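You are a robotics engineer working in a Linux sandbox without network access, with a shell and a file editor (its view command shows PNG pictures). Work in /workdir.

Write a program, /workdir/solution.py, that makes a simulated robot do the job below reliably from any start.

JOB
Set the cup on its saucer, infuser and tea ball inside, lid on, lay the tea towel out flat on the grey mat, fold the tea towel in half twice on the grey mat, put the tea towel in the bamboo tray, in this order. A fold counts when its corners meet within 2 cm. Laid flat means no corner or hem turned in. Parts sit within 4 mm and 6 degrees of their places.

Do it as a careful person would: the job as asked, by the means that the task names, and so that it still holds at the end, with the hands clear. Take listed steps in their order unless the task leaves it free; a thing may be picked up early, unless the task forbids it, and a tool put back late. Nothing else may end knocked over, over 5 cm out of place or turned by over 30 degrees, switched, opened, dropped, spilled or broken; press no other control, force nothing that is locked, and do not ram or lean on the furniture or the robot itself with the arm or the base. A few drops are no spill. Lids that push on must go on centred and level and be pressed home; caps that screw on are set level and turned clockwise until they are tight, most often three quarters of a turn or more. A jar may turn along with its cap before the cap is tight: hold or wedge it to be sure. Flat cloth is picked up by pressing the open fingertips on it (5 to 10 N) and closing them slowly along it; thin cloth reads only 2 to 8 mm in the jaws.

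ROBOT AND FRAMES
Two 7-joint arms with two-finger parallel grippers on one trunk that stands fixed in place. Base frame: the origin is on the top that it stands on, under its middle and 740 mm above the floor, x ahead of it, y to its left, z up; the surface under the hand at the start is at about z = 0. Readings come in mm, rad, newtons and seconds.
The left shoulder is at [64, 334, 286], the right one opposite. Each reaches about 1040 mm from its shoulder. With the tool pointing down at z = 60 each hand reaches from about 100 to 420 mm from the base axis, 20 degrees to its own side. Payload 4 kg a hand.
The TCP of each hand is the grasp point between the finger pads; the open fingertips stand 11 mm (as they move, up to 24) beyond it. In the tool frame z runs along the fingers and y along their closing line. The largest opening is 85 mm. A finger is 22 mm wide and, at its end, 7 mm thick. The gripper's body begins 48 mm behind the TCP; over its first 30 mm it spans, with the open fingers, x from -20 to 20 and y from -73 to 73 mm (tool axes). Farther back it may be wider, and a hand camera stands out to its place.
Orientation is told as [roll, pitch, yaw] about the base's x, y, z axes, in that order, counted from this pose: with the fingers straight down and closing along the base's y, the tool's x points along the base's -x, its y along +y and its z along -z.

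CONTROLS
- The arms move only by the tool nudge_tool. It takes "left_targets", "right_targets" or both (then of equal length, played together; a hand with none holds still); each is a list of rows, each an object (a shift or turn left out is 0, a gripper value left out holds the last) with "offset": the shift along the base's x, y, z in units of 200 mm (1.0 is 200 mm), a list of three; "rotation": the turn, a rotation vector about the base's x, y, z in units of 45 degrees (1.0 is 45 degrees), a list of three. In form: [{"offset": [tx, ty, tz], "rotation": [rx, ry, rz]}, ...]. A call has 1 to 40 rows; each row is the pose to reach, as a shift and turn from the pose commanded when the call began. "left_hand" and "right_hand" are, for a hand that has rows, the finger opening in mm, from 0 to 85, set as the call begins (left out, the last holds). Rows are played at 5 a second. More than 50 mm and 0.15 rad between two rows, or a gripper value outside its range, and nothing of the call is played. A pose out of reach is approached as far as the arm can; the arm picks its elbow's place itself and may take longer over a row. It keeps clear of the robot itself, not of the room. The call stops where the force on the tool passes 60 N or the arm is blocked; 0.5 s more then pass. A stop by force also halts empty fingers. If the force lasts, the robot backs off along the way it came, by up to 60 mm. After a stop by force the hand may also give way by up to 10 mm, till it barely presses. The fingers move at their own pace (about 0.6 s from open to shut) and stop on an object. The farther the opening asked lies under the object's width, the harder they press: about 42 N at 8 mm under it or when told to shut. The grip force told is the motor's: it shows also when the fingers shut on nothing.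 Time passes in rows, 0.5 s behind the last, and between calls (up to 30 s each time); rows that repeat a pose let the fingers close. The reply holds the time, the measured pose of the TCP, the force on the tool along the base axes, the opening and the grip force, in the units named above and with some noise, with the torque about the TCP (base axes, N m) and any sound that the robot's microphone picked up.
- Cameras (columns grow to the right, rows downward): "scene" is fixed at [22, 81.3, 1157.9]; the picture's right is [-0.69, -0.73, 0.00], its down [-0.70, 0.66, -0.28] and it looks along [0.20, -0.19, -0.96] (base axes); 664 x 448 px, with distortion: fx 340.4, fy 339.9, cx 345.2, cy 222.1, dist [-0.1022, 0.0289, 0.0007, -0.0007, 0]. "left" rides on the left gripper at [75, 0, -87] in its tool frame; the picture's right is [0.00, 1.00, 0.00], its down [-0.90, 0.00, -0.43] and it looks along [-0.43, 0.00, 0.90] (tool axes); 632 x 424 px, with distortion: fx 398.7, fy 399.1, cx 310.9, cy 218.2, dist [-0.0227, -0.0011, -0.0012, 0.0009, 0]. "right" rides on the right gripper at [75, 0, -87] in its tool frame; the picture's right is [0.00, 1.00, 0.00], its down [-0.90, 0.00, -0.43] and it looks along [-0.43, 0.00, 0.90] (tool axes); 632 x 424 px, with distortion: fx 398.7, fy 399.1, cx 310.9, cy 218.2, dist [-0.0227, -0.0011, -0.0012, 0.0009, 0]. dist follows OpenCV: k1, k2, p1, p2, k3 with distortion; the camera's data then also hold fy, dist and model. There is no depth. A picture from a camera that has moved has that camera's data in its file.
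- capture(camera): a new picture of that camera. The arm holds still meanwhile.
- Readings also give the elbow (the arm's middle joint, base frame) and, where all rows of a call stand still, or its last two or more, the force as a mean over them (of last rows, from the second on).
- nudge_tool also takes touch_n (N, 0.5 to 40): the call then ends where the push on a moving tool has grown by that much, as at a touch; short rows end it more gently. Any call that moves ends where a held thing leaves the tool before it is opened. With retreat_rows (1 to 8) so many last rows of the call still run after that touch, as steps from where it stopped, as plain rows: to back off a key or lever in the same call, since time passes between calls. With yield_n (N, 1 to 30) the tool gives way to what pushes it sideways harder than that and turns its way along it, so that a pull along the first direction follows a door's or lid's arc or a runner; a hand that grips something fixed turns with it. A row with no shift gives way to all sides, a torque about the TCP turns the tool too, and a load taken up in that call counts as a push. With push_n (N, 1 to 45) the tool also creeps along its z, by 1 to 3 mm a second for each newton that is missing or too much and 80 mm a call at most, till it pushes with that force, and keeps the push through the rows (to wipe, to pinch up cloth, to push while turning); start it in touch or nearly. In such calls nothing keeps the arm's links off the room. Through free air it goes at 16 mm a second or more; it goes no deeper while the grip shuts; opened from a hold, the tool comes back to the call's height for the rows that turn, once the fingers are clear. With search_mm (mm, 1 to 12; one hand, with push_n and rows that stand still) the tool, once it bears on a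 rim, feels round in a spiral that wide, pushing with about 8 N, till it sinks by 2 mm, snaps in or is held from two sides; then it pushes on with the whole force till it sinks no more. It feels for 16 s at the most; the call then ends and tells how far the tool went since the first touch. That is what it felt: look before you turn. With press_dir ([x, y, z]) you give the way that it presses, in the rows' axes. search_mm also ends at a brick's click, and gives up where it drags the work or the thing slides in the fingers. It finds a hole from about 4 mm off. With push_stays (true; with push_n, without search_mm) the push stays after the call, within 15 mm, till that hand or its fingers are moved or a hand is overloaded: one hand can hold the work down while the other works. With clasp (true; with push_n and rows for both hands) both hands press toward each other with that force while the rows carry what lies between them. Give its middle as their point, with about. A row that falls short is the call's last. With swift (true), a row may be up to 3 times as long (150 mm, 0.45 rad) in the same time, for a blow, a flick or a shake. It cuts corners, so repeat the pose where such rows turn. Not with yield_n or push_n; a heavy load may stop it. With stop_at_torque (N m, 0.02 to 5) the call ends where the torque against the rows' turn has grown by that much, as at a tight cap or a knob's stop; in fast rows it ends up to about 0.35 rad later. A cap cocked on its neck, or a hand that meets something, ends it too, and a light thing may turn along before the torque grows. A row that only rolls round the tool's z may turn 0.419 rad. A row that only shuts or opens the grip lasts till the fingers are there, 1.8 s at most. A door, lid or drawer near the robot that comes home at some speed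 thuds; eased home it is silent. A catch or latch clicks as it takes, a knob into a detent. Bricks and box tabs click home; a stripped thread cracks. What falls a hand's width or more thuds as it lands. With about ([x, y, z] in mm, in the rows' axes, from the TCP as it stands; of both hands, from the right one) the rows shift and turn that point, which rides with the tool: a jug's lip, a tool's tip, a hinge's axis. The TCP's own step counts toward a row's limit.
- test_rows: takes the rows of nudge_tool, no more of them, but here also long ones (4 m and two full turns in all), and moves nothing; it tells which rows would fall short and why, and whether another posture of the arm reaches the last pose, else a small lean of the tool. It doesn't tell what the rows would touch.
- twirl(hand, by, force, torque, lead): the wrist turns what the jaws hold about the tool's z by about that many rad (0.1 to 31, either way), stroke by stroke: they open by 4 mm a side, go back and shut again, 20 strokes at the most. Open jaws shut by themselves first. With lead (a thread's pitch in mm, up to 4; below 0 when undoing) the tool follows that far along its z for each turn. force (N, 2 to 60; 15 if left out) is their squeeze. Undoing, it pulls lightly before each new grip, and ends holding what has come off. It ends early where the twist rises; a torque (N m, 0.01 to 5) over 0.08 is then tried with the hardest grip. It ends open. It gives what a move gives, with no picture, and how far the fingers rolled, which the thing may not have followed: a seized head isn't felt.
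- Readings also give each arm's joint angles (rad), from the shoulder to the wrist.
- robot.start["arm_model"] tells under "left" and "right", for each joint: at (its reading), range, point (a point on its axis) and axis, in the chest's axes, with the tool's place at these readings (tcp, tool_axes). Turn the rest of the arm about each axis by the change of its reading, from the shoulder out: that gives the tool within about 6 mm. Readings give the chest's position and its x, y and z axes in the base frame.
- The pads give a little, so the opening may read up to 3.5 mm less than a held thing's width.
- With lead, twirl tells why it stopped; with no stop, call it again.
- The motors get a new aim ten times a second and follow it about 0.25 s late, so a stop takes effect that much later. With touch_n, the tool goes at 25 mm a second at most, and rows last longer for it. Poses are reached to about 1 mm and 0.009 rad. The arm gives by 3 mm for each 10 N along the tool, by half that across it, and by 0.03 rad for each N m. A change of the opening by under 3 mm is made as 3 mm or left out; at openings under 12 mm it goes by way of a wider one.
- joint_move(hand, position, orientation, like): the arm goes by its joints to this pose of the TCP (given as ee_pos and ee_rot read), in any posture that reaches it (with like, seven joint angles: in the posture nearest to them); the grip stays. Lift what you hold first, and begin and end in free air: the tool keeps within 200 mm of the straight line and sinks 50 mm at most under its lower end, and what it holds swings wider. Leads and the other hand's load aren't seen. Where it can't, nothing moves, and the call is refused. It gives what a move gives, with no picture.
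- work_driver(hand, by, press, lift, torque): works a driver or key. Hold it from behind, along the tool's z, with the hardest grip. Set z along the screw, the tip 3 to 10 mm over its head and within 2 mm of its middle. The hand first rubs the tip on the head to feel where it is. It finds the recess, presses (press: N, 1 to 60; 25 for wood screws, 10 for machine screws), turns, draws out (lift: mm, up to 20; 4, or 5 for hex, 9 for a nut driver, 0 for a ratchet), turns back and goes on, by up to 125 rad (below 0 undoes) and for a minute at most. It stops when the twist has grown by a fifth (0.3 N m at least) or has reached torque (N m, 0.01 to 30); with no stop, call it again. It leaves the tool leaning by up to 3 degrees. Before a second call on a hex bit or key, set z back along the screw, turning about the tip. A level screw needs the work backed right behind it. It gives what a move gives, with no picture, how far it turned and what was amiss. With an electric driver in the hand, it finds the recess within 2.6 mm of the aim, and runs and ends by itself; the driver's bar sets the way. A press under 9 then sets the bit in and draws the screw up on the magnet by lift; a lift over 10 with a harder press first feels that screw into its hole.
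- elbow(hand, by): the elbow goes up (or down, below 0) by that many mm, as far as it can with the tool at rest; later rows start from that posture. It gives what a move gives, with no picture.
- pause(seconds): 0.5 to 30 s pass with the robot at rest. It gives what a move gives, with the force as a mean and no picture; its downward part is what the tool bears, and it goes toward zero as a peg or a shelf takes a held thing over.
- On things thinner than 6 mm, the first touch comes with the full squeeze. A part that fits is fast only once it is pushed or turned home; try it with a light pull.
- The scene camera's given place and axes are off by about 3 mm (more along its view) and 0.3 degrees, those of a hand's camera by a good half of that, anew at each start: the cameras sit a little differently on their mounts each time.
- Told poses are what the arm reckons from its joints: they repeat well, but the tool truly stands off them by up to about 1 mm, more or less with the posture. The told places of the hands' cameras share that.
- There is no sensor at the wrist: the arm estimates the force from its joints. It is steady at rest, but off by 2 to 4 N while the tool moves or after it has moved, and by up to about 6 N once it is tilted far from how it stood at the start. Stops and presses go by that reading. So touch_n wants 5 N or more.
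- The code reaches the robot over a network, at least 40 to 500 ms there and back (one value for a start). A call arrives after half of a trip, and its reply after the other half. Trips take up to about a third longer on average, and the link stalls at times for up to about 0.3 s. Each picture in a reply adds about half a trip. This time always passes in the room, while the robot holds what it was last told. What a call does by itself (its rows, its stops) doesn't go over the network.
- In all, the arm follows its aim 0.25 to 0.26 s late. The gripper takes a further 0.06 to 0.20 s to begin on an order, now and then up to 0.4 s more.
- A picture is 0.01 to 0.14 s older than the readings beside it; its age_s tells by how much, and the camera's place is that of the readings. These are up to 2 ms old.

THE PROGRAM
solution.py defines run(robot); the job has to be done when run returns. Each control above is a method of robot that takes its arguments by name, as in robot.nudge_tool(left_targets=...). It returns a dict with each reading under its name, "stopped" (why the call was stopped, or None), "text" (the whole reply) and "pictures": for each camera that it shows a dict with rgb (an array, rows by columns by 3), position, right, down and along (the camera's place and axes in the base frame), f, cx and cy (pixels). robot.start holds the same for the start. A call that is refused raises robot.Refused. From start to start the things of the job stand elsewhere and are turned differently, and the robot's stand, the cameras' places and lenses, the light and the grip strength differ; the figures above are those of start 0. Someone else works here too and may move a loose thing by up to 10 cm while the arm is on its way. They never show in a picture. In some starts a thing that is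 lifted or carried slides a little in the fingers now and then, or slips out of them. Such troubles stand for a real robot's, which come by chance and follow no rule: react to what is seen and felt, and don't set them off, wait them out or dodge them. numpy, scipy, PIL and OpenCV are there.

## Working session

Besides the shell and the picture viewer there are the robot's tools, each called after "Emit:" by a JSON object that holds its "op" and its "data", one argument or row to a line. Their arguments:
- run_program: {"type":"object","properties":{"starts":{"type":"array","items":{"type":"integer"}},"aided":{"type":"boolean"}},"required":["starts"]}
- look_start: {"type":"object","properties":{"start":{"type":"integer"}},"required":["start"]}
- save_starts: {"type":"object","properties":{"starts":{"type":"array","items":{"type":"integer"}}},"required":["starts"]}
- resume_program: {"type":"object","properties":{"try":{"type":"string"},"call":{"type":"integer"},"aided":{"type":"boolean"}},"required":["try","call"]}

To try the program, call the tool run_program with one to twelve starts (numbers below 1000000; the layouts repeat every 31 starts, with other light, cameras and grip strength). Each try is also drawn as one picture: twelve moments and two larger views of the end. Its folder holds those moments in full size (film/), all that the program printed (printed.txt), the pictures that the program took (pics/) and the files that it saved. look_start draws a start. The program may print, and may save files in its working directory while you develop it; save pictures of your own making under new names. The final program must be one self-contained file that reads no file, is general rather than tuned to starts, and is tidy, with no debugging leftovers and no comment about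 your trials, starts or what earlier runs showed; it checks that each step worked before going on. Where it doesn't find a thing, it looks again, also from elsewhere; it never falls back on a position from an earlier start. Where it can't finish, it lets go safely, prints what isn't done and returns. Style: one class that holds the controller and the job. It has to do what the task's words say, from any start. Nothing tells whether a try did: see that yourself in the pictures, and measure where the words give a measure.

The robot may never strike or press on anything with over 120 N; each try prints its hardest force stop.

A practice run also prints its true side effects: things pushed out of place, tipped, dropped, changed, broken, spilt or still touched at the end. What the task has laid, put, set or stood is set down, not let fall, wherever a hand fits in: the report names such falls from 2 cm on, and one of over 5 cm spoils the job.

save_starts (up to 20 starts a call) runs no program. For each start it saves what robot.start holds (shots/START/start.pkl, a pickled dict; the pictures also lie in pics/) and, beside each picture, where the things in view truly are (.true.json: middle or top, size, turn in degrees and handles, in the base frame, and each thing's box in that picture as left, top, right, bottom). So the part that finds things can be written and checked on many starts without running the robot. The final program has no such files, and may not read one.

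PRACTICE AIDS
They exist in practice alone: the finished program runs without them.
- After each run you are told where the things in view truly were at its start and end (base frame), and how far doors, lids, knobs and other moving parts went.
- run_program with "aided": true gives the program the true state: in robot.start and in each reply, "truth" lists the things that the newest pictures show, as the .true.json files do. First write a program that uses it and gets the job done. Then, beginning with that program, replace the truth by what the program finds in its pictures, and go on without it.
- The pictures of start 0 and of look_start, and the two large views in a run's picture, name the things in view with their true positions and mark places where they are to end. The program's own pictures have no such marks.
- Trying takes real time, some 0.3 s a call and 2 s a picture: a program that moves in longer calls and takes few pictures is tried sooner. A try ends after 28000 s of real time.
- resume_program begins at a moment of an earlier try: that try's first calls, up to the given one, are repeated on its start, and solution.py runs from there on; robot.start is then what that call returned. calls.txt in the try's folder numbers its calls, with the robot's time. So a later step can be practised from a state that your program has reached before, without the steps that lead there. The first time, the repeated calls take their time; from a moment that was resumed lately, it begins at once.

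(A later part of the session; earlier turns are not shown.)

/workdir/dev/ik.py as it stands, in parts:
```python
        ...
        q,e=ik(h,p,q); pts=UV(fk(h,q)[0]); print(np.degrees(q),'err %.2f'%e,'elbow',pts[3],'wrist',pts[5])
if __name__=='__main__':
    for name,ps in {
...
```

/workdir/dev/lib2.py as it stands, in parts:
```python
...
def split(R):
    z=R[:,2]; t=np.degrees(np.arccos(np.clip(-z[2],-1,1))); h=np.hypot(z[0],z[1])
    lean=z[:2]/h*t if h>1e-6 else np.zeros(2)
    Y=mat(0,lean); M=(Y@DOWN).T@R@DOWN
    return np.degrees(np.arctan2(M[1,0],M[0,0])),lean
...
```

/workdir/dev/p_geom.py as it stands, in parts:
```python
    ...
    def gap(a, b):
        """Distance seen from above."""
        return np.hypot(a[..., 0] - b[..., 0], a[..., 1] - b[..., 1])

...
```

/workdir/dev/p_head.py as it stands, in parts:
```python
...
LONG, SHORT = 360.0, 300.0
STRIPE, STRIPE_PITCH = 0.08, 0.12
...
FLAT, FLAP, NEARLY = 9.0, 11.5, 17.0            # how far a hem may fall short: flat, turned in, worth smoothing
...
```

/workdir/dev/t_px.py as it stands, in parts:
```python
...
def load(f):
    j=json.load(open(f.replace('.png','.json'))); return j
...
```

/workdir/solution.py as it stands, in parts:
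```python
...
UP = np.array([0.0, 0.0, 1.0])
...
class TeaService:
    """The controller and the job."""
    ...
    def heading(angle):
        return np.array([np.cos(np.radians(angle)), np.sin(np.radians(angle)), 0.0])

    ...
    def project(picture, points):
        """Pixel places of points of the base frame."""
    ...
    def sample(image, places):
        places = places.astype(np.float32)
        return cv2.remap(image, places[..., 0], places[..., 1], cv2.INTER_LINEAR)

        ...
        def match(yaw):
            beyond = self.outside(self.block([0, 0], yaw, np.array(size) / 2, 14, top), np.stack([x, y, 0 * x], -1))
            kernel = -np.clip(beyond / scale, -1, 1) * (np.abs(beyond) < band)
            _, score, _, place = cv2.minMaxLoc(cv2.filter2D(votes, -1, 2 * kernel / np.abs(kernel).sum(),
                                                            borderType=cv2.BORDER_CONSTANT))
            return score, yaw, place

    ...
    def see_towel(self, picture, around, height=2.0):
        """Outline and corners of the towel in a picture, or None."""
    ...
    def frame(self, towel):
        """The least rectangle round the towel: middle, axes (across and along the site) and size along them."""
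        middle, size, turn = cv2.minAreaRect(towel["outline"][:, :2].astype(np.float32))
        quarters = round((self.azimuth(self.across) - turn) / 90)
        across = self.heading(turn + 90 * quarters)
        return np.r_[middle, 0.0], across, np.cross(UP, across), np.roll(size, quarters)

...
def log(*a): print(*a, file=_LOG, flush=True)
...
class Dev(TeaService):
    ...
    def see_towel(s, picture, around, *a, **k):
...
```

```bash
cd /workdir/dev; cat f2.py; cat f3.py; python3 f2.py 139 140 | cut -c1-220 | head -70
```

```text
import re,glob,sys,numpy as np
for d in sorted(sum([glob.glob(f'/workdir/runs/{r}_start*') for r in sys.argv[1:]],[])):
    L=open(d+'/log.txt').read()
    for part in L.split('>> fold_again')[1:]:
        part=part.split('>> lay_in_tray')[0].split('!! trouble')[0]
        P=[l for l in part.split('\n') if 'PROBE' in l]
        if len(P)<4: continue
        def parse(l):
            hs=[np.array(x.split(),float) for x in re.findall(r'[lr][0-9.]+ \[([^\]]*)\]',l)]
            return hs,np.array(eval(l[l.index('[['):]))
        (l0,),c0=parse(P[0]); (l1,r1),c1=parse(P[1]); (l2,r2),c2=parse(P[2]); (l3,r3),c3=parse(P[3])
        mid=c0[:,0].mean()
        w=re.findall(r'[lr]([0-9.]+) \[',P[3])
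        T=re.search(r'TRUE fold_again spread (\d+) (\[\[.*\]\])',part)
        e=np.array(eval(T.group(2))) if T else np.zeros((3,4))
        print(d[-12:],'s',c0[0,0]-c0[1,0],c0[3,0]-c0[2,0],'offL %.1f'%(l0[0]-mid),'top %.1f'%(l0[0]-c0[[0,3],0].mean()),'in %.1f'%(l0[0]-c0[[1,2],0].mean()),'aside %.0f'%(r1[0]-l0[0]),'w',w,'hang',(l2[2]-c2[:,2]).astype(int),'len',(c3[:,1]-l3[1]).astype(int),'u',(c3[:,0]-l3[0]).astype(int),'pair %.0f %.0f'%((e[1,:2].sum()-e[1,2:].sum())/2,(e[0,:2].sum()-e[0,2:].sum())/2),T and T.group(1))
import re,glob,sys,numpy as np,pickle,cv2
src=open('/workdir/solution.py').read().split('import time, os')[0]; exec(src)
S=TeaService.__new__(TeaService); S.across=S.heading(-45); S.along=S.heading(45)
Q=.5**.5
UV=lambda p: np.array([Q*(p[0]-p[1]),Q*(p[0]+p[1]),p[2]])
for d in sorted(sum([glob.glob(f'/workdir/runs/{r}_start*') for r in sys.argv[1:]],[])):
    L=open(d+'/log.txt').read()
    for part in L.split('>> fold_again')[1:]:
        part=part.split('>> lay_in_tray')[0].split('!! trouble')[0]
        P=[l for l in part.split('\n') if 'PROBE' in l]
        if len(P)<1: continue
        c=np.array(eval(P[0][P[0].index('[['):]))
        k=int(re.search(r'seen (\d+)',part).group(1)); p=pickle.load(open(glob.glob(f'{d}/v{k:02d}_*.pkl')[0],'rb'))
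        t=S.see_towel(p['picture'],p['around'],5); _,ac,al,sz=S.frame(t); cs=S.corners(t)
        un=cs[2:].mean(0); st=[S.between_stripes(t,un-b*al,ac,STRIPE_PITCH*SHORT,-al) for b in (0,35)]
        top=c[[0,3],0].mean()
        m=re.search(r'R\[ *([-0-9.]+) +([-0-9.]+) +([-0-9.]+) *\] tw\d+ \[[^\]]*\] w([0-9]\.[0-9])',part.split('PROBE clamped')[1])
        m0=re.search(r'R\[ *([-0-9.]+) +([-0-9.]+) +([-0-9.]+) *\][^\n]*stopped',part.split('PROBE clamped')[1])
        fold=UV(cs[:2].mean(0))
        print(d[-12:],'union-top %.1f stripes-top %.1f %.1f'%(UV(un)[0]-top,UV(st[0])[0]-top,UV(st[1])[0]-top),'| seen fold-true %.1f'%(fold[1]-c[:,1].mean()+178),'tip-seen %.1f'%(float(m0.group(2))-fold[1]),'tip-true %.1f'%(float(m0.group(2))-c[:,1].mean()+178),'du %.1f'%(float(m0.group(1))-c[:,0].mean()),'w',m.group(4), 'left-aim %.1f'%(float(re.search(r'l[0-9.]+ \[ *([0-9.]+)',P[0]).group(1))-UV(un)[0]))
139_start125 s 12 6 offL 14.0 top 9.5 in 18.5 aside -10 w ['2.8', '3.1'] hang [124 138 104 102] len [ 99 118 102 102] u [-37 -34 -41 -41] pair -6 6 19
139_start129 s 10 0 offL 13.5 top 11.0 in 16.0 aside -13 w ['2.4', '3.5'] hang [102 142 107 104] len [ 92 123 106 104] u [-15 -28 -37 -37] pair -0 16 34
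139_start131 s -2 -5 offL 15.8 top 17.5 in 14.0 aside -14 w ['2.8', '3.9'] hang [132 143 105  96] len [110 124 101 100] u [-29 -20 -37 -37] pair -15 14 29
139_start134 s -3 -6 offL 14.8 top 17.0 in 12.5 aside -14 w ['2.4', '3.6'] hang [134 143 107  95] len [111 120  97  94] u [-33 -20 -41 -42] pair -17 16 33
139_start157 s 7 7 offL 12.5 top 9.0 in 16.0 aside -10 w ['2.3', '3.2'] hang [122 138 111 106] len [ 97 116 101  99] u [-34 -30 -37 -41] pair -6 8 20
139_start175 s 9 4 offL 14.2 top 11.0 in 17.5 aside -12 w ['2.5', '3.2'] hang [122 140 108 102] len [100 120 107 105] u [-37 -33 -43 -41] pair -4 6 21
139_start183 s -4 -6 offL 13.5 top 16.0 in 11.0 aside -10 w ['2.4', '3.6'] hang [133 136 108  92] len [108 113 101  96] u [-39 -35 -44 -42] pair -10 9 19
140_start125 s 7 2 offL 11.8 top 9.5 in 14.0 aside -10 w ['2.5', '4.3'] hang [124 137 111 103] len [ 97 116 100  97] u [-42 -37 -48 -48] pair -8 10 24
140_start131 s 10 3 offL 12.2 top 9.0 in 15.5 aside -12 w ['2.8', '4.4'] hang [121 135 107  97] len [100 117 104  98] u [-36 -34 -43 -42] pair -6 8 23
140_start134 s -6 -6 offL 10.0 top 13.0 in 7.0 aside -11 w ['2.4', '3.9'] hang [125 131 104  92] len [100 106  98  96] u [-41 -32 -43 -41] pair -4 6 15
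140_start145 s 10 12 offL 14.0 top 8.5 in 19.5 aside -13 w ['2.4', '3.2'] hang [127 141  97 101] len [ 98 117  96 103] u [-36 -31 -40 -43] pair -8 9 24
140_start155 s -4 -7 offL 10.2 top 13.0 in 7.5 aside -11 w ['11.2', '3.7'] hang [130 131 112 105] len [102 104 105 108] u [-42 -36 -42 -39] pair 4 2 7
140_start157 s 8 5 offL 8.8 top 5.5 in 12.0 aside -8 w ['2.3', '4.3'] hang [125 137 112 106] len [101 118 106 106] u [-35 -33 -39 -42] pair -3 6 18
140_start163 s -1 -7 offL 14.5 top 16.5 in 12.5 aside -11 w ['2.4', '3.5'] hang [138 143 105  91] len [114 119 103  98] u [-29 -21 -43 -38] pair -13 16 28
140_start175 s 10 3 offL 9.2 top 6.0 in 12.5 aside -9 w ['2.5', '4.0'] hang [125 141 106  99] len [ 99 120 102 101] u [-35 -32 -42 -40] pair -7 7 22
140_start180 s 9 6 offL 12.8 top 9.0 in 16.5 aside -11 w ['2.4', '2.4'] hang [118 135 113  99] len [ 96 115 125 120] u [-48 -47  -2  -4] pair 12 -46 55
140_start183 s 4 -1 offL 9.2 top 8.5 in 10.0 aside -9 w ['2.9', '4.0'] hang [121 123 101 100] len [ 93 102  98 100] u [-42 -40 -40 -37] pair 0 -2 16
```

```bash
cd /workdir/dev; cat > st1.py <<'EOF'
import re,glob,sys,numpy as np,pickle,cv2
src=open('/workdir/solution.py').read().split('import time, os')[0]; exec(src)
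S=TeaService.__new__(TeaService); S.across=S.heading(-45); S.along=S.heading(45)
def cases(runs):
    for d in sorted(sum([glob.glob(f'/workdir/runs/{r}_start*') for r in runs],[])):
        try: L=open(d+'/log.txt').read().split('\n')
        except: continue
        k=None
        for l in L:
            m=re.match(r' +seen (\d+)',l)
            if m: k=int(m.group(1))
            m=re.match(r' +TRUE (fold_again|lay_in_tray) spread (\d+)',l)
            if m:
                g=glob.glob(f'{d}/v{k:02d}_*.pkl')
                if g: yield d[-12:].lstrip('s/'),m.group(1),int(m.group(2)),pickle.load(open(g[0],'rb'))
if __name__=='__main__':
    ims=[]
    for name,who,sp,p in cases(sys.argv[2:]):
        if who!=sys.argv[1]: continue
        h=10 if who=='fold_again' else 14
        t=S.see_towel(p['picture'],p['around'],h); mid,ac,al,sz=S.frame(t)
        x,y=np.meshgrid(np.arange(-115,115,.7),-np.arange(-100,100,.7))
        pts=mid+x[...,None]*ac+y[...,None]*al+h*UP
        im=S.sample(p['picture']['rgb'],S.project(p['picture'],pts))[:,:,::-1].copy()
        im=np.clip(im*(200/np.percentile(im,95)),0,255).astype(np.uint8)
        for c in p['cs']:
            q=(int(((c-mid)@ac+115)/.7),int((100-(c-mid)@al)/.7)); cv2.circle(im,q,2,(0,0,255) if c[2]<p['cs'][:,2].max() else (0,255,0),-1)
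        cv2.putText(im,f'{name} {sp} {sz[0]:.0f}x{sz[1]:.0f}',(4,14),0,.45,(0,255,255),1); ims.append(im)
    while len(ims)%5: ims.append(ims[0]*0)
    cv2.imwrite('o.png',np.vstack([np.hstack(ims[i:i+5]) for i in range(0,len(ims),5)]))
EOF
python3 st1.py fold_again 139 140; cp o.png o1.png; python3 st1.py lay_in_tray 139 140
```

```text
(no output)
```

View /workdir/dev/o1.png

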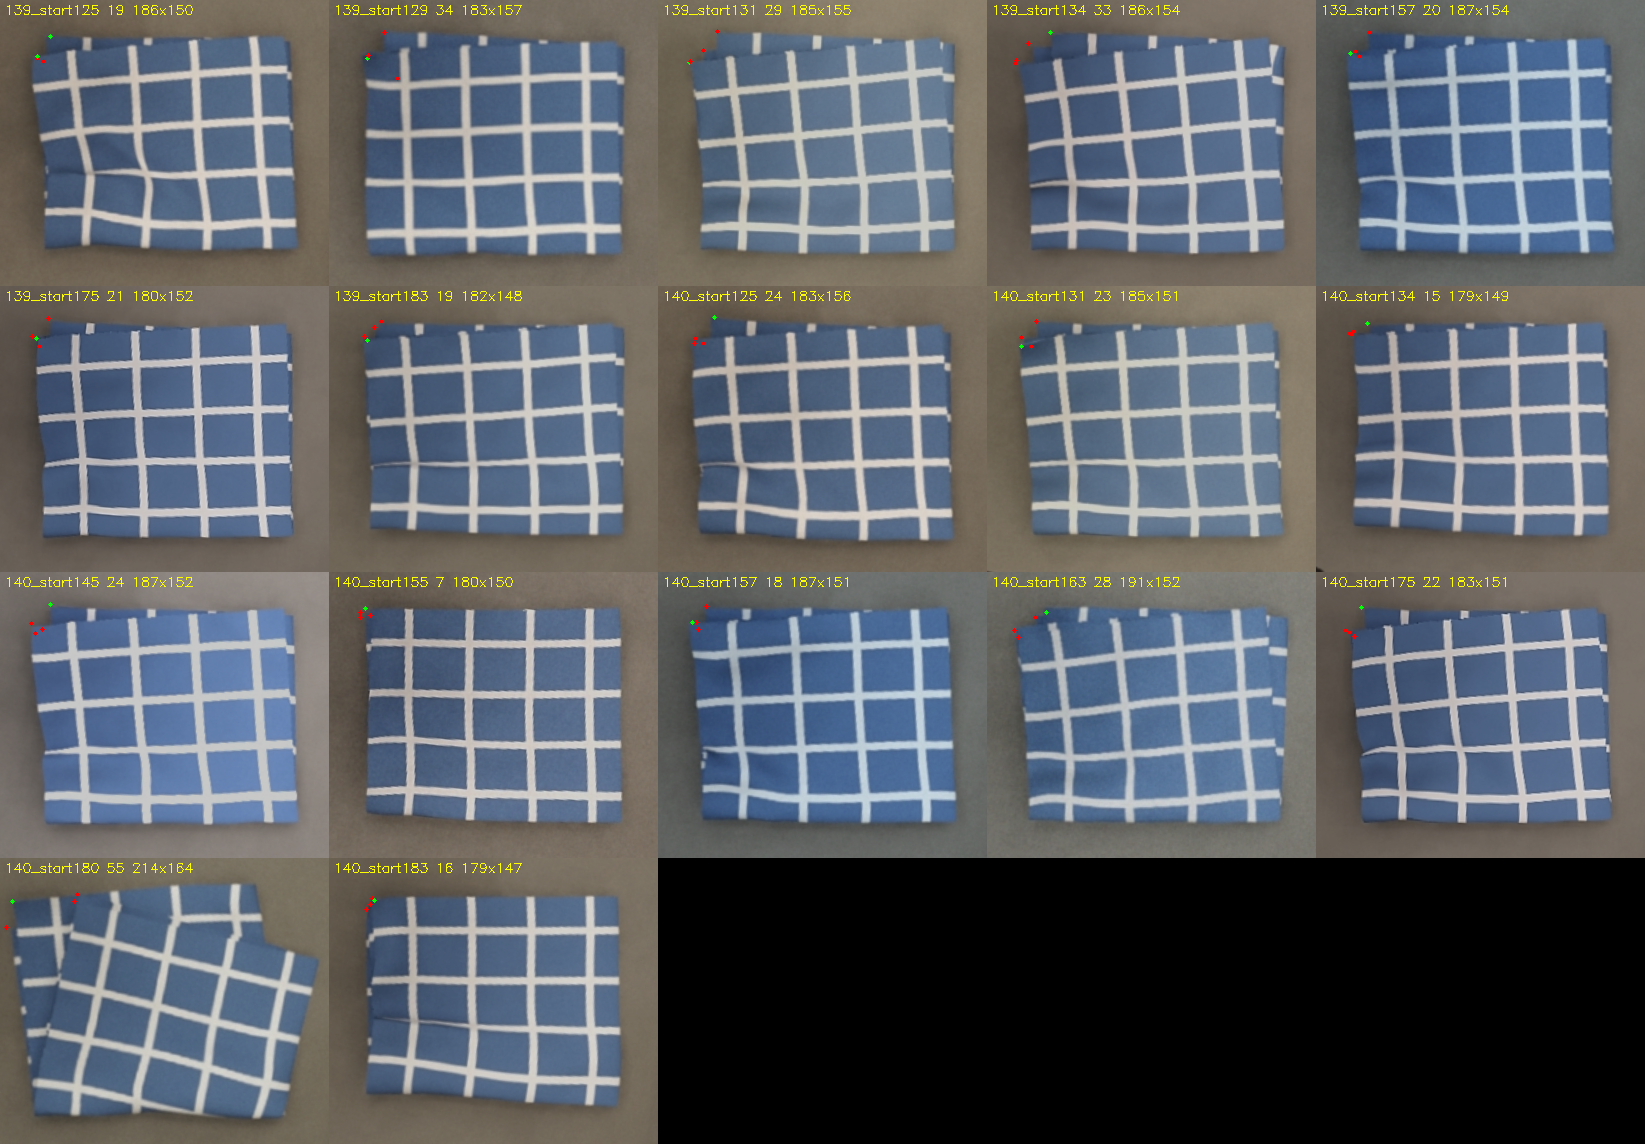

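View /workdir/dev/o.png

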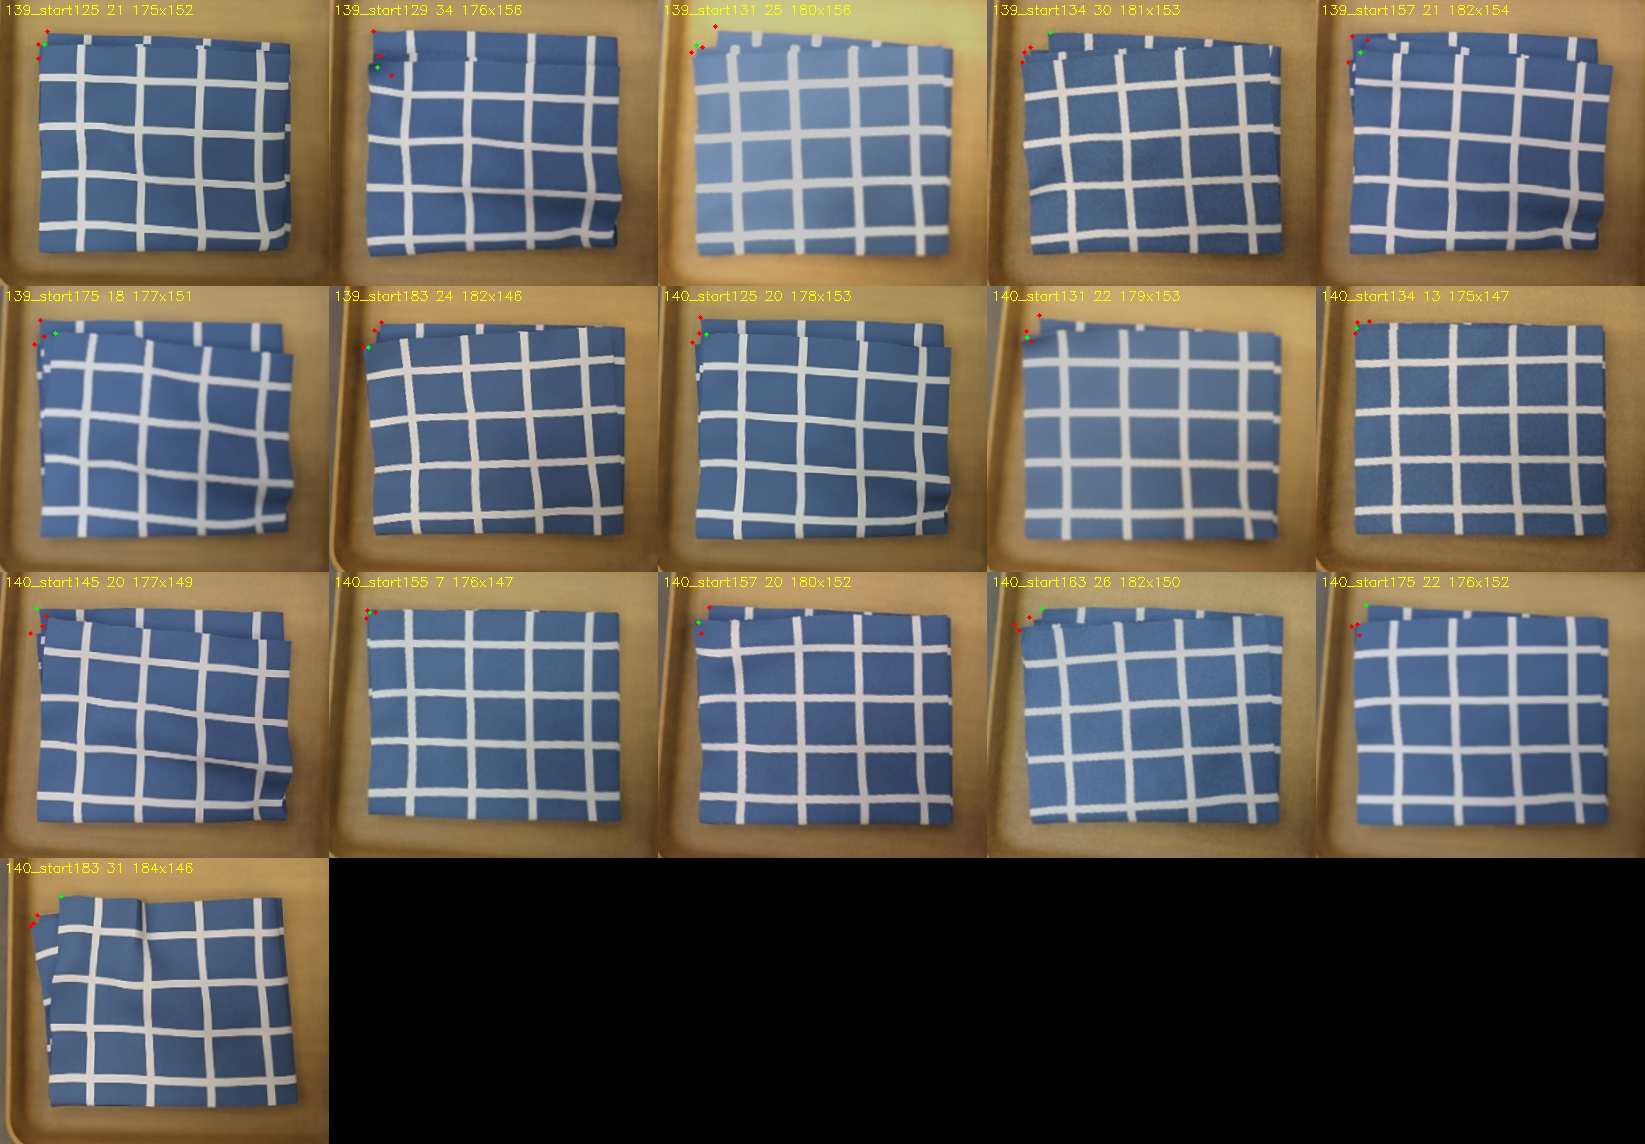

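```bash
cd /workdir/dev; cat > st2.py <<'EOF'
from st1 import *
def shown(self, stack):
    middle, across, along, size = self.frame(stack)
    outline = stack["outline"]
    tips = [outline[np.argmax(outline @ way)] for way in (along - 0.45 * across, 0.45 * along - across)]
    a, b = (axis.ravel() for axis in np.meshgrid(*[np.arange(-4.0, 27)] * 2))
    places = middle + np.c_[a - size[0] / 2, size[1] / 2 - b] @ [across, along]
    run, side = (axis.ravel() for axis in np.meshgrid(np.arange(8.0, 64, 2), [-2.5, -1, 0, 1, 2.5]))
    cross = np.r_[np.c_[run, -STRIPE * SHORT + side], np.c_[STRIPE * LONG + side, -run]]
    turns = [Rotation.from_euler("z", turn, degrees=True).apply(cross @ [across, along]) for turn in range(-10, 11, 2)]
    blue = np.min([self.sample(stack["blue"], places[:, None] + one - stack["origin"]).mean(1) for one in turns], 0)
    return np.array(tips + [places[np.argmin(blue)]])
if __name__=='__main__':
  for name,who,sp,p in cases(sys.argv[1:]):
    if sp>45: continue
    h=10 if who=='fold_again' else 14
    t=S.see_towel(p['picture'],p['around'],h); mid,ac,al,sz=S.frame(t)
    c=p['cs']; true=S.gap(c[:,None],c).max(); q=shown(S,t); est=S.gap(q[:,None],q).max()
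    print(name,who[:6],'true %.0f (3d %d) est %.0f size %.0f %.0f fill %.2f'%(true,sp,est,*sz,t['area']/sz.prod()),'toperr %.0f'%S.gap(c,q[2]).min(), ((q-q[2])@np.array([ac,al]).T)[:2].round().tolist())
EOF
python3 st2.py 136 137 138 139 140 | sort -k4 -n
```

```text
140_start155 fold_a true 7 (3d 7) est 7 size 180 150 fill 0.96 toperr 3 [[3.0, -1.0], [-2.0, -6.0]]
140_start155 lay_in true 7 (3d 7) est 3 size 176 147 fill 0.95 toperr 1 [[3.0, -1.0], [1.0, -3.0]]
140_start183 fold_a true 9 (3d 16) est 9 size 179 147 fill 0.94 toperr 2 [[3.0, -2.0], [-3.0, -9.0]]
140_start134 lay_in true 13 (3d 13) est 7 size 175 147 fill 0.96 toperr 4 [[7.0, 3.0], [4.0, -1.0]]
140_start134 fold_a true 14 (3d 15) est 17 size 179 149 fill 0.95 toperr 2 [[15.0, 8.0], [2.0, -0.0]]
138_start129 fold_a true 16 (3d 20) est 3 size 178 149 fill 0.93 toperr 3 [[3.0, 1.0], [1.0, -0.0]]
139_start183 fold_a true 16 (3d 19) est 17 size 182 148 fill 0.95 toperr 2 [[14.0, 10.0], [0.0, -1.0]]
138_start134 fold_a true 17 (3d 18) est 20 size 183 148 fill 0.95 toperr 1 [[3.0, 1.0], [-8.0, -15.0]]
139_start175 lay_in true 17 (3d 18) est 7 size 177 151 fill 0.94 toperr 5 [[-4.0, 5.0], [-7.0, 2.0]]
140_start157 fold_a true 17 (3d 18) est 18 size 187 151 fill 0.92 toperr 1 [[13.0, 10.0], [-0.0, -2.0]]
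138_start148 fold_a true 18 (3d 18) est 15 size 181 151 fill 0.95 toperr 3 [[12.0, 8.0], [3.0, -3.0]]
139_start125 fold_a true 18 (3d 19) est 19 size 186 150 fill 0.92 toperr 6 [[13.0, 13.0], [2.0, -3.0]]
140_start125 lay_in true 18 (3d 20) est 8 size 178 153 fill 0.94 toperr 3 [[2.0, 8.0], [-0.0, 6.0]]
140_start145 lay_in true 18 (3d 20) est 6 size 177 149 fill 0.95 toperr 0 [[-3.0, 5.0], [-4.0, 4.0]]
138_start164 fold_a true 19 (3d 19) est 23 size 185 156 fill 0.94 toperr 2 [[19.0, 14.0], [3.0, -2.0]]
138_start170 fold_a true 19 (3d 21) est 20 size 183 149 fill 0.93 toperr 1 [[14.0, 12.0], [0.0, -3.0]]
140_start131 lay_in true 19 (3d 22) est 20 size 179 153 fill 0.93 toperr 4 [[16.0, 6.0], [2.0, -8.0]]
140_start157 lay_in true 19 (3d 20) est 18 size 180 152 fill 0.93 toperr 5 [[14.0, 9.0], [1.0, -3.0]]
136_start163 fold_a true 20 (3d 20) est 17 size 182 151 fill 0.95 toperr 6 [[12.0, 5.0], [-1.0, -7.0]]
138_start170 lay_in true 20 (3d 20) est 12 size 178 149 fill 0.93 toperr 2 [[9.0, 5.0], [1.0, -4.0]]
139_start125 lay_in true 20 (3d 21) est 13 size 175 152 fill 0.95 toperr 3 [[8.0, 5.0], [-0.0, -6.0]]
139_start157 fold_a true 20 (3d 20) est 22 size 187 154 fill 0.92 toperr 2 [[17.0, 14.0], [1.0, -2.0]]
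139_start157 lay_in true 20 (3d 21) est 10 size 182 154 fill 0.92 toperr 4 [[-1.0, 10.0], [-2.0, 8.0]]
140_start131 fold_a true 20 (3d 23) est 22 size 185 151 fill 0.93 toperr 3 [[16.0, 11.0], [1.0, -6.0]]
138_start131 fold_a true 21 (3d 21) est 15 size 181 152 fill 0.93 toperr 2 [[12.0, 8.0], [0.0, -2.0]]
139_start175 fold_a true 21 (3d 21) est 19 size 180 152 fill 0.94 toperr 1 [[16.0, 10.0], [4.0, -1.0]]
140_start175 fold_a true 21 (3d 22) est 22 size 183 151 fill 0.93 toperr 1 [[16.0, 15.0], [3.0, -3.0]]
140_start175 lay_in true 21 (3d 22) est 19 size 176 152 fill 0.94 toperr 6 [[16.0, 9.0], [4.0, -6.0]]
138_start148 lay_in true 22 (3d 22) est 8 size 174 153 fill 0.94 toperr 3 [[4.0, 6.0], [-3.0, 1.0]]
138_start180 fold_a true 22 (3d 22) est 21 size 183 150 fill 0.92 toperr 1 [[17.0, 9.0], [-1.0, -2.0]]
139_start183 lay_in true 22 (3d 24) est 22 size 182 146 fill 0.94 toperr 6 [[15.0, 10.0], [0.0, -6.0]]
140_start163 lay_in true 22 (3d 26) est 24 size 182 150 fill 0.94 toperr 1 [[20.0, 13.0], [3.0, 0.0]]
138_start131 lay_in true 23 (3d 28) est 9 size 176 151 fill 0.93 toperr 3 [[-3.0, 3.0], [-9.0, -3.0]]
140_start145 fold_a true 23 (3d 24) est 23 size 187 152 fill 0.92 toperr 2 [[17.0, 14.0], [2.0, -3.0]]
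140_start125 fold_a true 24 (3d 24) est 23 size 183 156 fill 0.92 toperr 6 [[18.0, 14.0], [4.0, -2.0]]
138_start180 lay_in true 25 (3d 29) est 26 size 173 152 fill 0.92 toperr 2 [[-2.0, 4.0], [-18.0, -16.0]]
138_start183 fold_a true 25 (3d 25) est 28 size 185 149 fill 0.92 toperr 3 [[20.0, 15.0], [2.0, -5.0]]
139_start131 lay_in true 25 (3d 25) est 28 size 180 156 fill 0.93 toperr 3 [[22.0, 17.0], [3.0, -2.0]]
140_start163 fold_a true 26 (3d 28) est 32 size 191 152 fill 0.93 toperr 3 [[25.0, 20.0], [1.0, 3.0]]
138_start125 fold_a true 28 (3d 28) est 27 size 186 152 fill 0.92 toperr 7 [[21.0, 17.0], [6.0, -3.0]]
138_start125 fold_a true 29 (3d 30) est 28 size 187 151 fill 0.94 toperr 6 [[23.0, 17.0], [2.0, 3.0]]
139_start131 fold_a true 29 (3d 29) est 30 size 185 155 fill 0.93 toperr 1 [[22.0, 21.0], [1.0, -1.0]]
139_start134 lay_in true 29 (3d 30) est 32 size 181 153 fill 0.92 toperr 4 [[24.0, 20.0], [7.0, 4.0]]
140_start183 lay_in true 30 (3d 31) est 31 size 184 146 fill 0.89 toperr 4 [[5.0, -4.0], [-17.0, -26.0]]
139_start134 fold_a true 33 (3d 33) est 35 size 186 154 fill 0.92 toperr 1 [[28.0, 22.0], [2.0, -1.0]]
138_start134 lay_in true 34 (3d 34) est 35 size 186 154 fill 0.90 toperr 3 [[8.0, 5.0], [-11.0, -24.0]]
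139_start129 fold_a true 34 (3d 34) est 24 size 183 157 fill 0.93 toperr 5 [[17.0, 14.0], [0.0, -3.0]]
139_start129 lay_in true 34 (3d 34) est 18 size 176 156 fill 0.94 toperr 7 [[5.0, 17.0], [3.0, 16.0]]
138_start175 fold_a true 40 (3d 40) est 31 size 188 153 fill 0.91 toperr 3 [[5.0, 1.0], [-14.0, -24.0]]
138_start129 lay_in true 42 (3d 43) est 38 size 185 162 fill 0.86 toperr 4 [[15.0, 11.0], [-6.0, -21.0]]
```

```bash
cd /workdir/runs; for d in 135_* 136_* 137_* 138_* 139_*; do [ -f $d/log.txt ] || continue; echo -n "$d $(grep -h 'variant' $d/log.txt | cut -c12-) :: "; grep -hE "PROBE shear|near\?|FLAT\?|>> (take_open_hem|drag_by|lay_by_hem|lay_for)|TRUE fold_again" $d/log.txt | sed -E 's/ +near\? (True|False).*shear ([-0-9.]+).*/near \2/; s/ +FLAT\? (True|False).*shear ([-0-9.]+).*/FLAT \2/; s/ +near\?.*/near/; s/ +FLAT\?.*/FLAT/; s/ +PROBE //; s/>> take_open_hem/hem/; s/>> drag_by_corner/drag/; s/>> lay_by_hem.*/lay/; s/>> lay_for.*/next/; s/ +TRUE ([a-z_]+) spread ([0-9]+).*/[\2]/' | tr '\n' ';' | cut -c1-200; echo; done; grep -n "tilt" /workdir/dev/old/138/p_cloth.py /workdir/dev/old/139/p_cloth.py /workdir/dev/old/139/z*.py /workdir/dev/old/138/z*.py 2>/dev/null | cut -c1-220
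```

```text
135_start163  :: 
136_start163  :: near;FLAT;[20];

137_start163  :: FLAT;

138_start125 33 :: drag;next;lay;near;FLAT;[28];drag;next;next;lay;near;lay;near;FLAT;[30];drag;next;

138_start129 33 :: drag;next;lay;near;lay;near;FLAT;[20];drag;next;lay;lay;near;hem 1;lay;

138_start131 33 :: drag;next;lay;near;FLAT;[21];drag;next;next;drag;next;next;lay;

138_start134 24 :: drag;next;lay;near;hem 1;lay;near;FLAT;[18];drag;drag;lay;drag;next;lay;lay;

138_start148 24 :: drag;next;lay;lay;lay;near;FLAT;[18];

138_start154 24 :: drag;next;next;lay;lay;drag;next;next;lay;lay;near;FLAT;hem 1;near;hem 1;lay;near;FLAT;hem -1;lay;near;drag;next;next;

138_start157 33 :: drag;next;next;drag;drag;lay;lay;drag;next;next;lay;lay;near;FLAT;hem 1;near;FLAT;hem 1;lay;drag;next;next;

138_start164 24 :: drag;next;lay;lay;near;hem 1;lay;near;hem 1;lay;near;FLAT;[19];drag;drag;drag;next;

138_start170 24 :: drag;drag;next;lay;near;FLAT;[21];drag;next;next;drag;

138_start175 33 :: drag;next;lay;near;FLAT;hem 1;lay;near;FLAT;[40];drag;drag;drag;lay;drag;next;lay;drag;

138_start180 24 :: drag;next;lay;near;FLAT;[46];drag;drag;next;next;lay;lay;near;hem 1;lay;near;FLAT;[22];

138_start183 33 :: drag;next;lay;near;FLAT;[25];drag;drag;next;drag;next;drag;next;next;lay;

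139_start125 25 27 :: drag;next;lay;near 2.2;FLAT 2.6;shear 2.7;[19];

139_start129 45 40 :: drag;next;next;lay;lay;near -0.5;FLAT -0.4;shear -0.4;[34];

139_start131 65 27 :: drag;next;lay;lay;near -1.3;FLAT -1.2;shear -1.2;[29];

139_start134 25 40 :: drag;next;next;drag;next;lay;near 1.6;hem 1;lay;near -1.4;FLAT -1.2;shear -1.2;[33];

139_start148 45 27 :: drag;drag;next;next;lay;lay;

139_start154 65 40 :: drag;next;next;lay;lay;near -5.0;hem 1;lay;near -0.1;hem 1;lay;

139_start157 25 27 :: drag;next;lay;near 1.0;FLAT 1.7;shear 1.7;[20];

139_start164 45 40 :: drag;drag;next;lay;near 2.2;hem 1;lay;near -0.9;FLAT -0.8;hem -1;lay;

139_start170 65 27 :: drag;drag;next;drag;next;next;lay;drag;next;next;lay;

139_start175 25 40 :: drag;next;lay;near 1.2;FLAT 1.6;shear 1.6;[21];

139_start180 45 27 :: drag;next;lay;near 1.8;FLAT 1.8;shear 1.8;

139_start183 65 40 :: drag;next;lay;near -0.9;hem 1;lay;near -1.1;FLAT -1.0;shear -1.0;[19];

/workdir/dev/old/139/p_cloth.py:191:        stations[1][0][2] -= self.V["tilt"]
```

```bash
cd /workdir/dev; cat > sh2.py <<'EOF'
import re,glob,sys,numpy as np
for d in sorted(sum([glob.glob(f'/workdir/runs/{r}_start*') for r in sys.argv[1:]],[])):
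    out=[]; last=None
    for l in open(d+'/log.txt'):
        m=re.match(r'#\d+ cap \w+ (\[\[.*\]\])',l)
        if m: last=np.array(eval(m.group(1)),float)
        if l.startswith('>> drag_by'): out.append('drag')
        if l.startswith('>> lay_by_hem'): out.append('lay')
        if l.startswith('>> lay_for'): out.append('nx')
        if l.startswith('>> take_open'): out.append('hem'+l.split()[-1])
        if re.match(r' +(near|FLAT)\? ',l) and last is not None:
            c=last[:,:2]; c=c-c.mean(0); c=c[np.argsort(np.arctan2(c[:,1],c[:,0]))]
            a=np.array([-1,1,1,-1])@c; b=np.array([-1,-1,1,1])@c
            out.append('%s%.1f'%(l.split()[0][0]+l.split()[1][0],57.3*a@b/np.linalg.norm(a)/np.linalg.norm(b)))
    print(d[-12:],' '.join(out))
EOF
python3 sh2.py 138 | cut -c1-200
```

```text
138_start125 drag nx lay nT2.9 FT2.5 drag nx nx lay nF0.9 lay nT-2.0 FT-1.4 drag nx
138_start129 drag nx lay nF-10.7 lay nT0.2 FT0.0 drag nx lay lay nF9.5 hem1 lay
138_start131 drag nx lay nT2.1 FT2.5 drag nx nx drag nx nx lay
138_start134 drag nx lay nF4.3 hem1 lay nT-0.6 FT-0.7 drag drag lay drag nx lay lay
138_start148 drag nx lay lay lay nT0.8 FT-0.2
138_start154 drag nx nx lay lay drag nx nx lay lay nT2.5 FF1.2 hem1 nF3.4 hem1 lay nT-0.7 FF-1.7 hem-1 lay nF-1.7 drag nx nx
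138_start157 drag nx nx drag drag lay lay drag nx nx lay lay nT-1.6 FF-2.0 hem1 nT-2.0 FF-2.1 hem1 lay drag nx nx
138_start164 drag nx lay lay nF2.0 hem1 lay nF-2.9 hem1 lay nT2.2 FT1.7 drag drag drag nx
138_start170 drag drag nx lay nT2.4 FT2.3 drag nx nx drag
138_start175 drag nx lay nT3.9 FF4.6 hem1 lay nT-1.7 FT-1.8 drag drag drag lay drag nx lay drag
138_start180 drag nx lay nT3.0 FT2.7 drag drag nx nx lay lay nF-1.5 hem1 lay nT1.3 FT1.4
138_start183 drag nx lay nT-5.7 FT-1.0 drag drag nx drag nx drag nx nx lay
```

```bash
cd /workdir/dev; cat > lh.py <<'EOF'
import re,glob,sys,numpy as np,pickle,cv2
ims=[]
for d in sorted(sum([glob.glob(f'/workdir/runs/{r}_start*') for r in sys.argv[1:]],[])):
    L=open(d+'/log.txt').read()
    parts=L.split('>> drag_by_corner')[1:]
    for part in parts:
        part=part.split('>> fold_once')[0]
        if part.count('>> lay_for_next')<2: continue
        seq=[]
        after=part.split('>> lay_for_next')[1:]
        ks=[re.search(r'seen (\d+)',a) for a in after]
        rest=part.split('>> lay_by_hem')[1:]
        ks+= [re.search(r'seen (\d+)',a) for a in rest[:2]]
        row=[]
        for k in ks[:4]:
            if k:
                im=cv2.imread(glob.glob(f'{d}/v{int(k.group(1)):02d}_*.png')[0]); im=cv2.resize(im,(200,200),interpolation=cv2.INTER_AREA); row.append(im)
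        while len(row)<4: row.append(np.zeros((200,200,3),np.uint8))
        r=np.hstack(row); cv2.putText(r,d[-12:]+' '+' '.join('%.0f'%float(x) for x in re.findall(r'<< pull_taut ([0-9.]+)',part)),(3,12),0,.45,(255,255,255),1); ims.append(r)
while len(ims)%2: ims.append(ims[0]*0)
cv2.imwrite('o.png',np.vstack([np.hstack(ims[i:i+2]) for i in range(0,len(ims),2)]))
EOF
python3 lh.py 139 140
```

```text
(no output)
```

View /workdir/dev/o.png

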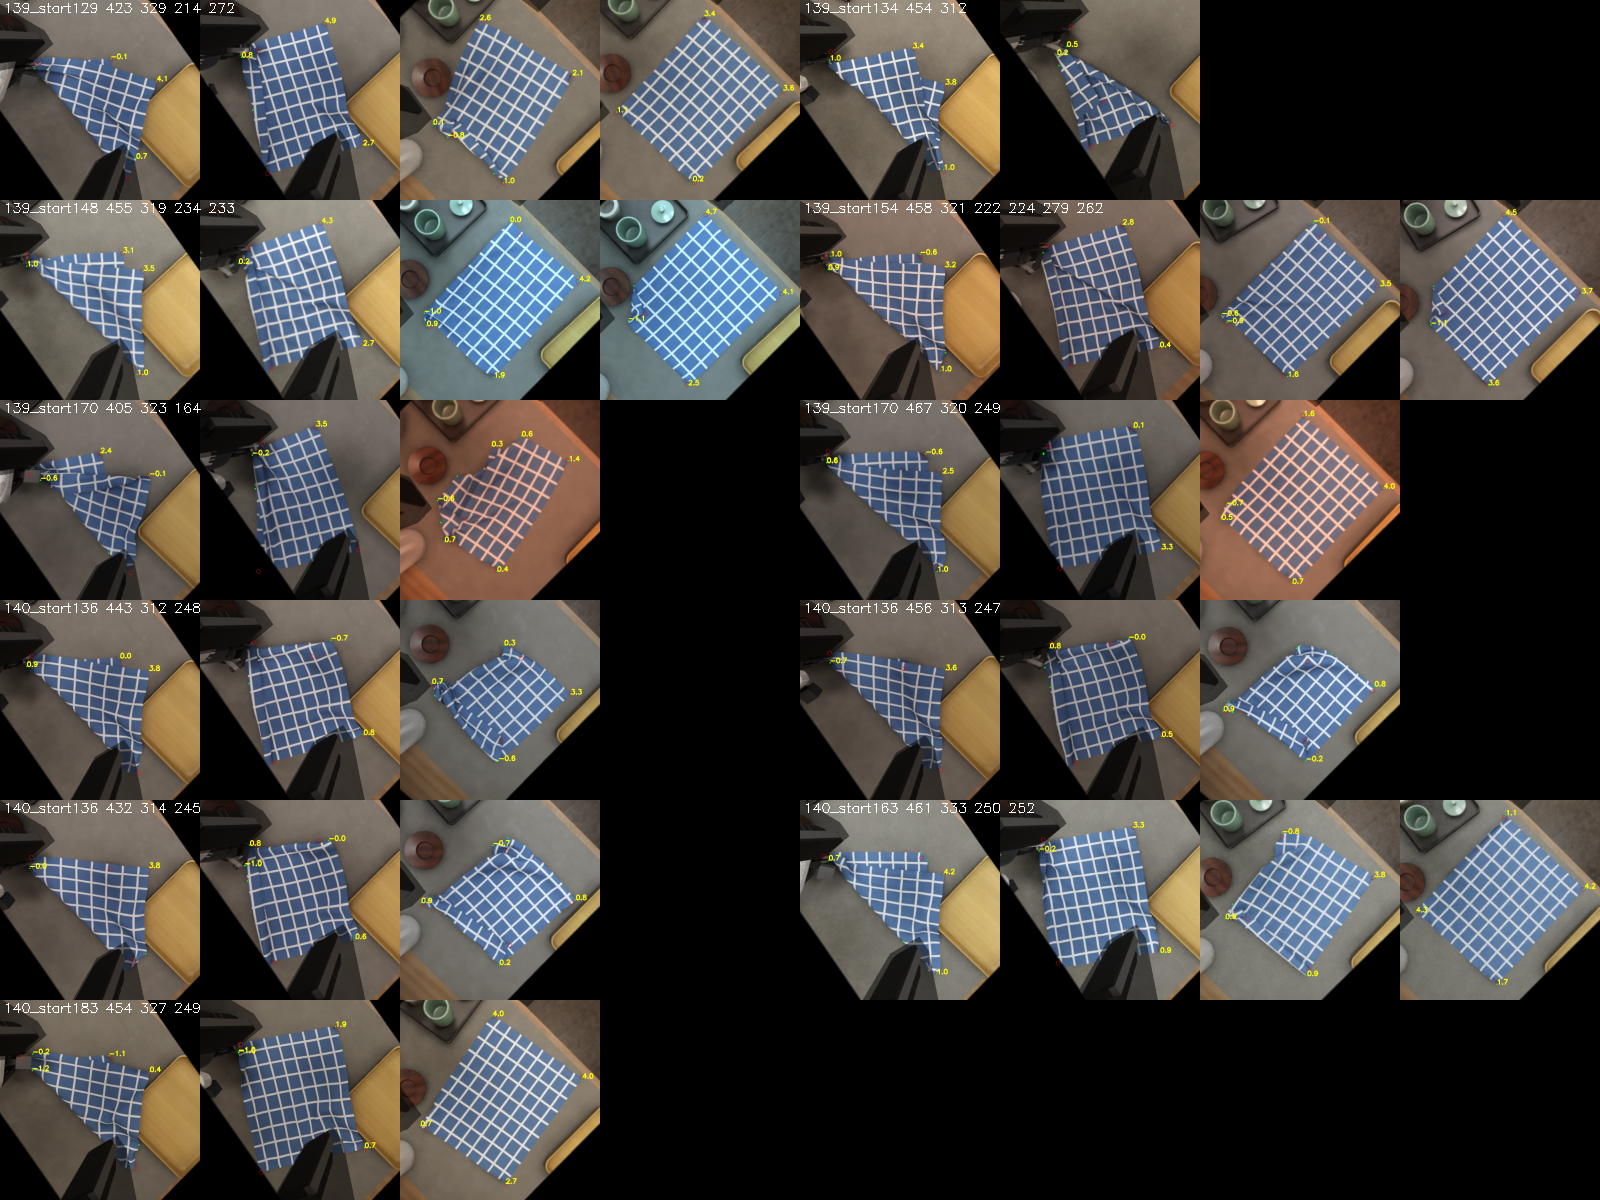

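```bash
cd /workdir/runs; for d in 139_start148 139_start154 140_start183 139_start170; do echo == $d; grep -E "^>>|^!!|seen|near\?|FLAT\?|<< pull" $d/log.txt | grep -vE ">> (pinch|pull_taut|stretch|find_parts|search|variant)" | cut -c1-190 | sed -n '1,40p' | tail -28; done
```

```text
== 139_start148
>> best_hem_hold
>> drag_by_corner
>> second_corner left
   seen 3 whole True area 0.234 [([450, 97], 0.36), ([507, -97], 0.41), ([551, -142], 0.49)]
!! trouble the towel is not in the fingers
   seen 4 whole False area 0.064 [([492, 121], 0.41)]
   seen 5 whole True area 0.248 [([485, -87], 0.75)]
   seen 6 whole True area 0.250 [([612, -79], 0.46), ([494, -81], 0.76)]
>> best_hem_hold
>> drag_by_corner
>> second_corner left
   seen 7 whole True area 0.369 [([267, 189], 0.91)]
<< pull_taut 454.94257417510056
>> lay_for_next_corner 454.94257417510056
>> second_corner right
   seen 8 whole False area 0.449 [([460, 250], 0.91), ([386, 245], 0.84)]
<< pull_taut 319.08173632308495
>> lay_for_next_corner 319.08173632308495
>> second_corner right
   seen 9 whole False area 0.729 [([626, 96], 0.68), ([313, 251], 0.92)]
<< pull_taut 234.4056341588868
>> lay_by_hem 234.4056341588868
   seen 10 whole True area 0.821 [([464, 13], 0.61), ([444, 359], 0.86)]
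>> best_hem_hold
<< pull_taut 233.12167925480776
>> lay_by_hem 233.12167925480776
   seen 11 whole True area 0.947 [([457, 352], 0.89), ([158, 358], 0.91), ([451, -2], 0.64)]
!! trouble time
== 139_start154
>> second_corner left
   seen 3 whole True area 0.367 [([258, 110], 0.77)]
<< pull_taut 457.538193745907
>> lay_for_next_corner 457.538193745907
>> second_corner right
   seen 4 whole False area 0.462 [([481, 216], 0.87)]
<< pull_taut 320.6462715054996
>> lay_for_next_corner 320.6462715054996
>> second_corner right
   seen 5 whole False area 0.699 [([650, 37], 0.45), ([346, 200], 0.76)]
<< pull_taut 221.7404003879477
>> lay_by_hem 221.7404003879477
   seen 6 whole True area 0.813 [([476, -29], 0.57), ([480, 320], 0.79)]
>> best_hem_hold
<< pull_taut 224.2887591490774
>> lay_by_hem 224.2887591490774
   seen 7 whole True area 0.929 [([478, 323], 0.79), ([182, 328], 0.87), ([475, -31], 0.77)]
   near? False 0.96 [283. 363. 299. 337.] [-27.  12.] az -45 shear -5.0 gaps [32. 11.  0.  5.] 64/3 10/14 8/12 4/4
>> take_open_hem 1
<< pull_taut 278.6705837846997
>> lay_by_hem 278.6705837846997
   seen 8 whole True area 0.947 [([503, -25], 0.55), ([520, 326], 0.36), ([233, 341], 0.78), ([211, -13], 0.9)]
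   near? False 0.99 [291. 351. 290. 353.] [12. 20.] az -48 shear -0.1 gaps [0. 4. 0. 4.] -8/1 1/4 6/10 2/1
>> take_open_hem 1
<< pull_taut 262.12245726641606
>> lay_by_hem 262.12245726641606
   seen 9 whole True area 0.957 [([505, -32], 0.74), ([505, 322], 0.87), ([208, 325], 0.89), ([210, -31], 0.9)]
!! trouble time
== 140_start183
   seen 5 whole True area 0.665 [([421, 304], 0.93)]
>> best_hem_hold
>> drag_by_corner
>> second_corner left
   seen 6 whole True area 0.504 [([643, -126], 0.36), ([335, 159], 0.9)]
<< pull_taut 453.55948099205483
>> lay_for_next_corner 453.55948099205483
>> second_corner right
   seen 7 whole False area 0.449 [([537, 211], 0.41)]
<< pull_taut 326.7831662293882
>> lay_for_next_corner 326.7831662293882
>> second_corner right
   seen 8 whole False area 0.825 [([697, 47], 0.51), ([410, 222], 0.67)]
<< pull_taut 249.07990788099136
>> lay_by_hem 249.07990788099136
   seen 9 whole True area 0.943 [([531, -36], 0.66), ([476, 312], 0.82), ([186, 259], 0.86)]
   near? True 0.98 [282. 352. 298. 354.] [-27. -20.] az -35 shear -0.7 gaps [4. 1. 2. 7.] 12/1 1/10 0/9 7/8
>> smooth_corners
   seen 10 whole True area 0.948 [([533, -40], 0.89), ([476, 311], 0.87), ([185, 259], 0.88)]
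   FLAT? True 0.99 [283. 353. 297. 355.] [-27. -21.] az -35 shear -0.8 gaps [6. 1. 1. 5.] 15/1 -1/7 -2/7 5/7
>> fold_once
   seen 11 whole True area 0.477 [([534, 289], 0.84), ([240, 286], 0.88), ([240, 110], 0.44)]
>> fold_again
   seen 12 whole True area 0.465 [([527, 362], 0.4), ([235, 361], 0.8), ([236, 185], 0.39)]
   seen 13 whole True area 0.228 [([299, 238], 0.71), ([318, 102], 0.86)]
>> lay_in_tray
   seen 14 whole True area 0.231 [([454, 364], 0.74), ([313, 364], 0.86)]
   seen 15 whole True area 0.222 [([596, 250], 0.35), ([587, 102], 0.39)]
== 139_start170
>> lay_for_next_corner 392.83748885945937
>> second_corner right
   seen 7 whole False area 0.450 [([627, 31], 0.54), ([610, 133], 0.89)]
!! trouble no second corner is in reach
   seen 8 whole False area 0.444 [([266, 87], 0.86)]
   seen 9 whole True area 0.462 [([601, 130], 0.79), ([257, 82], 0.61)]
   seen 10 whole True area 0.464 [([609, 142], 0.94), ([263, 86], 0.9)]
>> best_hem_hold
>> drag_by_corner
>> second_corner left
   seen 11 whole True area 0.361 [([440, 187], 0.48)]
<< pull_taut 404.5836739217788
>> lay_for_next_corner 404.5836739217788
>> second_corner right
   seen 12 whole False area 0.417 [([379, 160], 0.83)]
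<< pull_taut 322.5172596682227
>> lay_for_next_corner 322.5172596682227
>> second_corner right
   seen 13 whole False area 0.650 [([351, 156], 0.87)]
<< pull_taut 163.5717150996736
>> lay_by_hem 163.5717150996736
   seen 14 whole True area 0.651 [([496, -66], 0.39), ([421, 281], 0.51), ([284, 239], 0.59), ([246, -45], 0.51)]
>> best_hem_hold
>> drag_by_corner
>> second_corner left
   seen 15 whole True area 0.418 []
<< pull_taut 467.066982430085
>> lay_for_next_corner 467.066982430085
```

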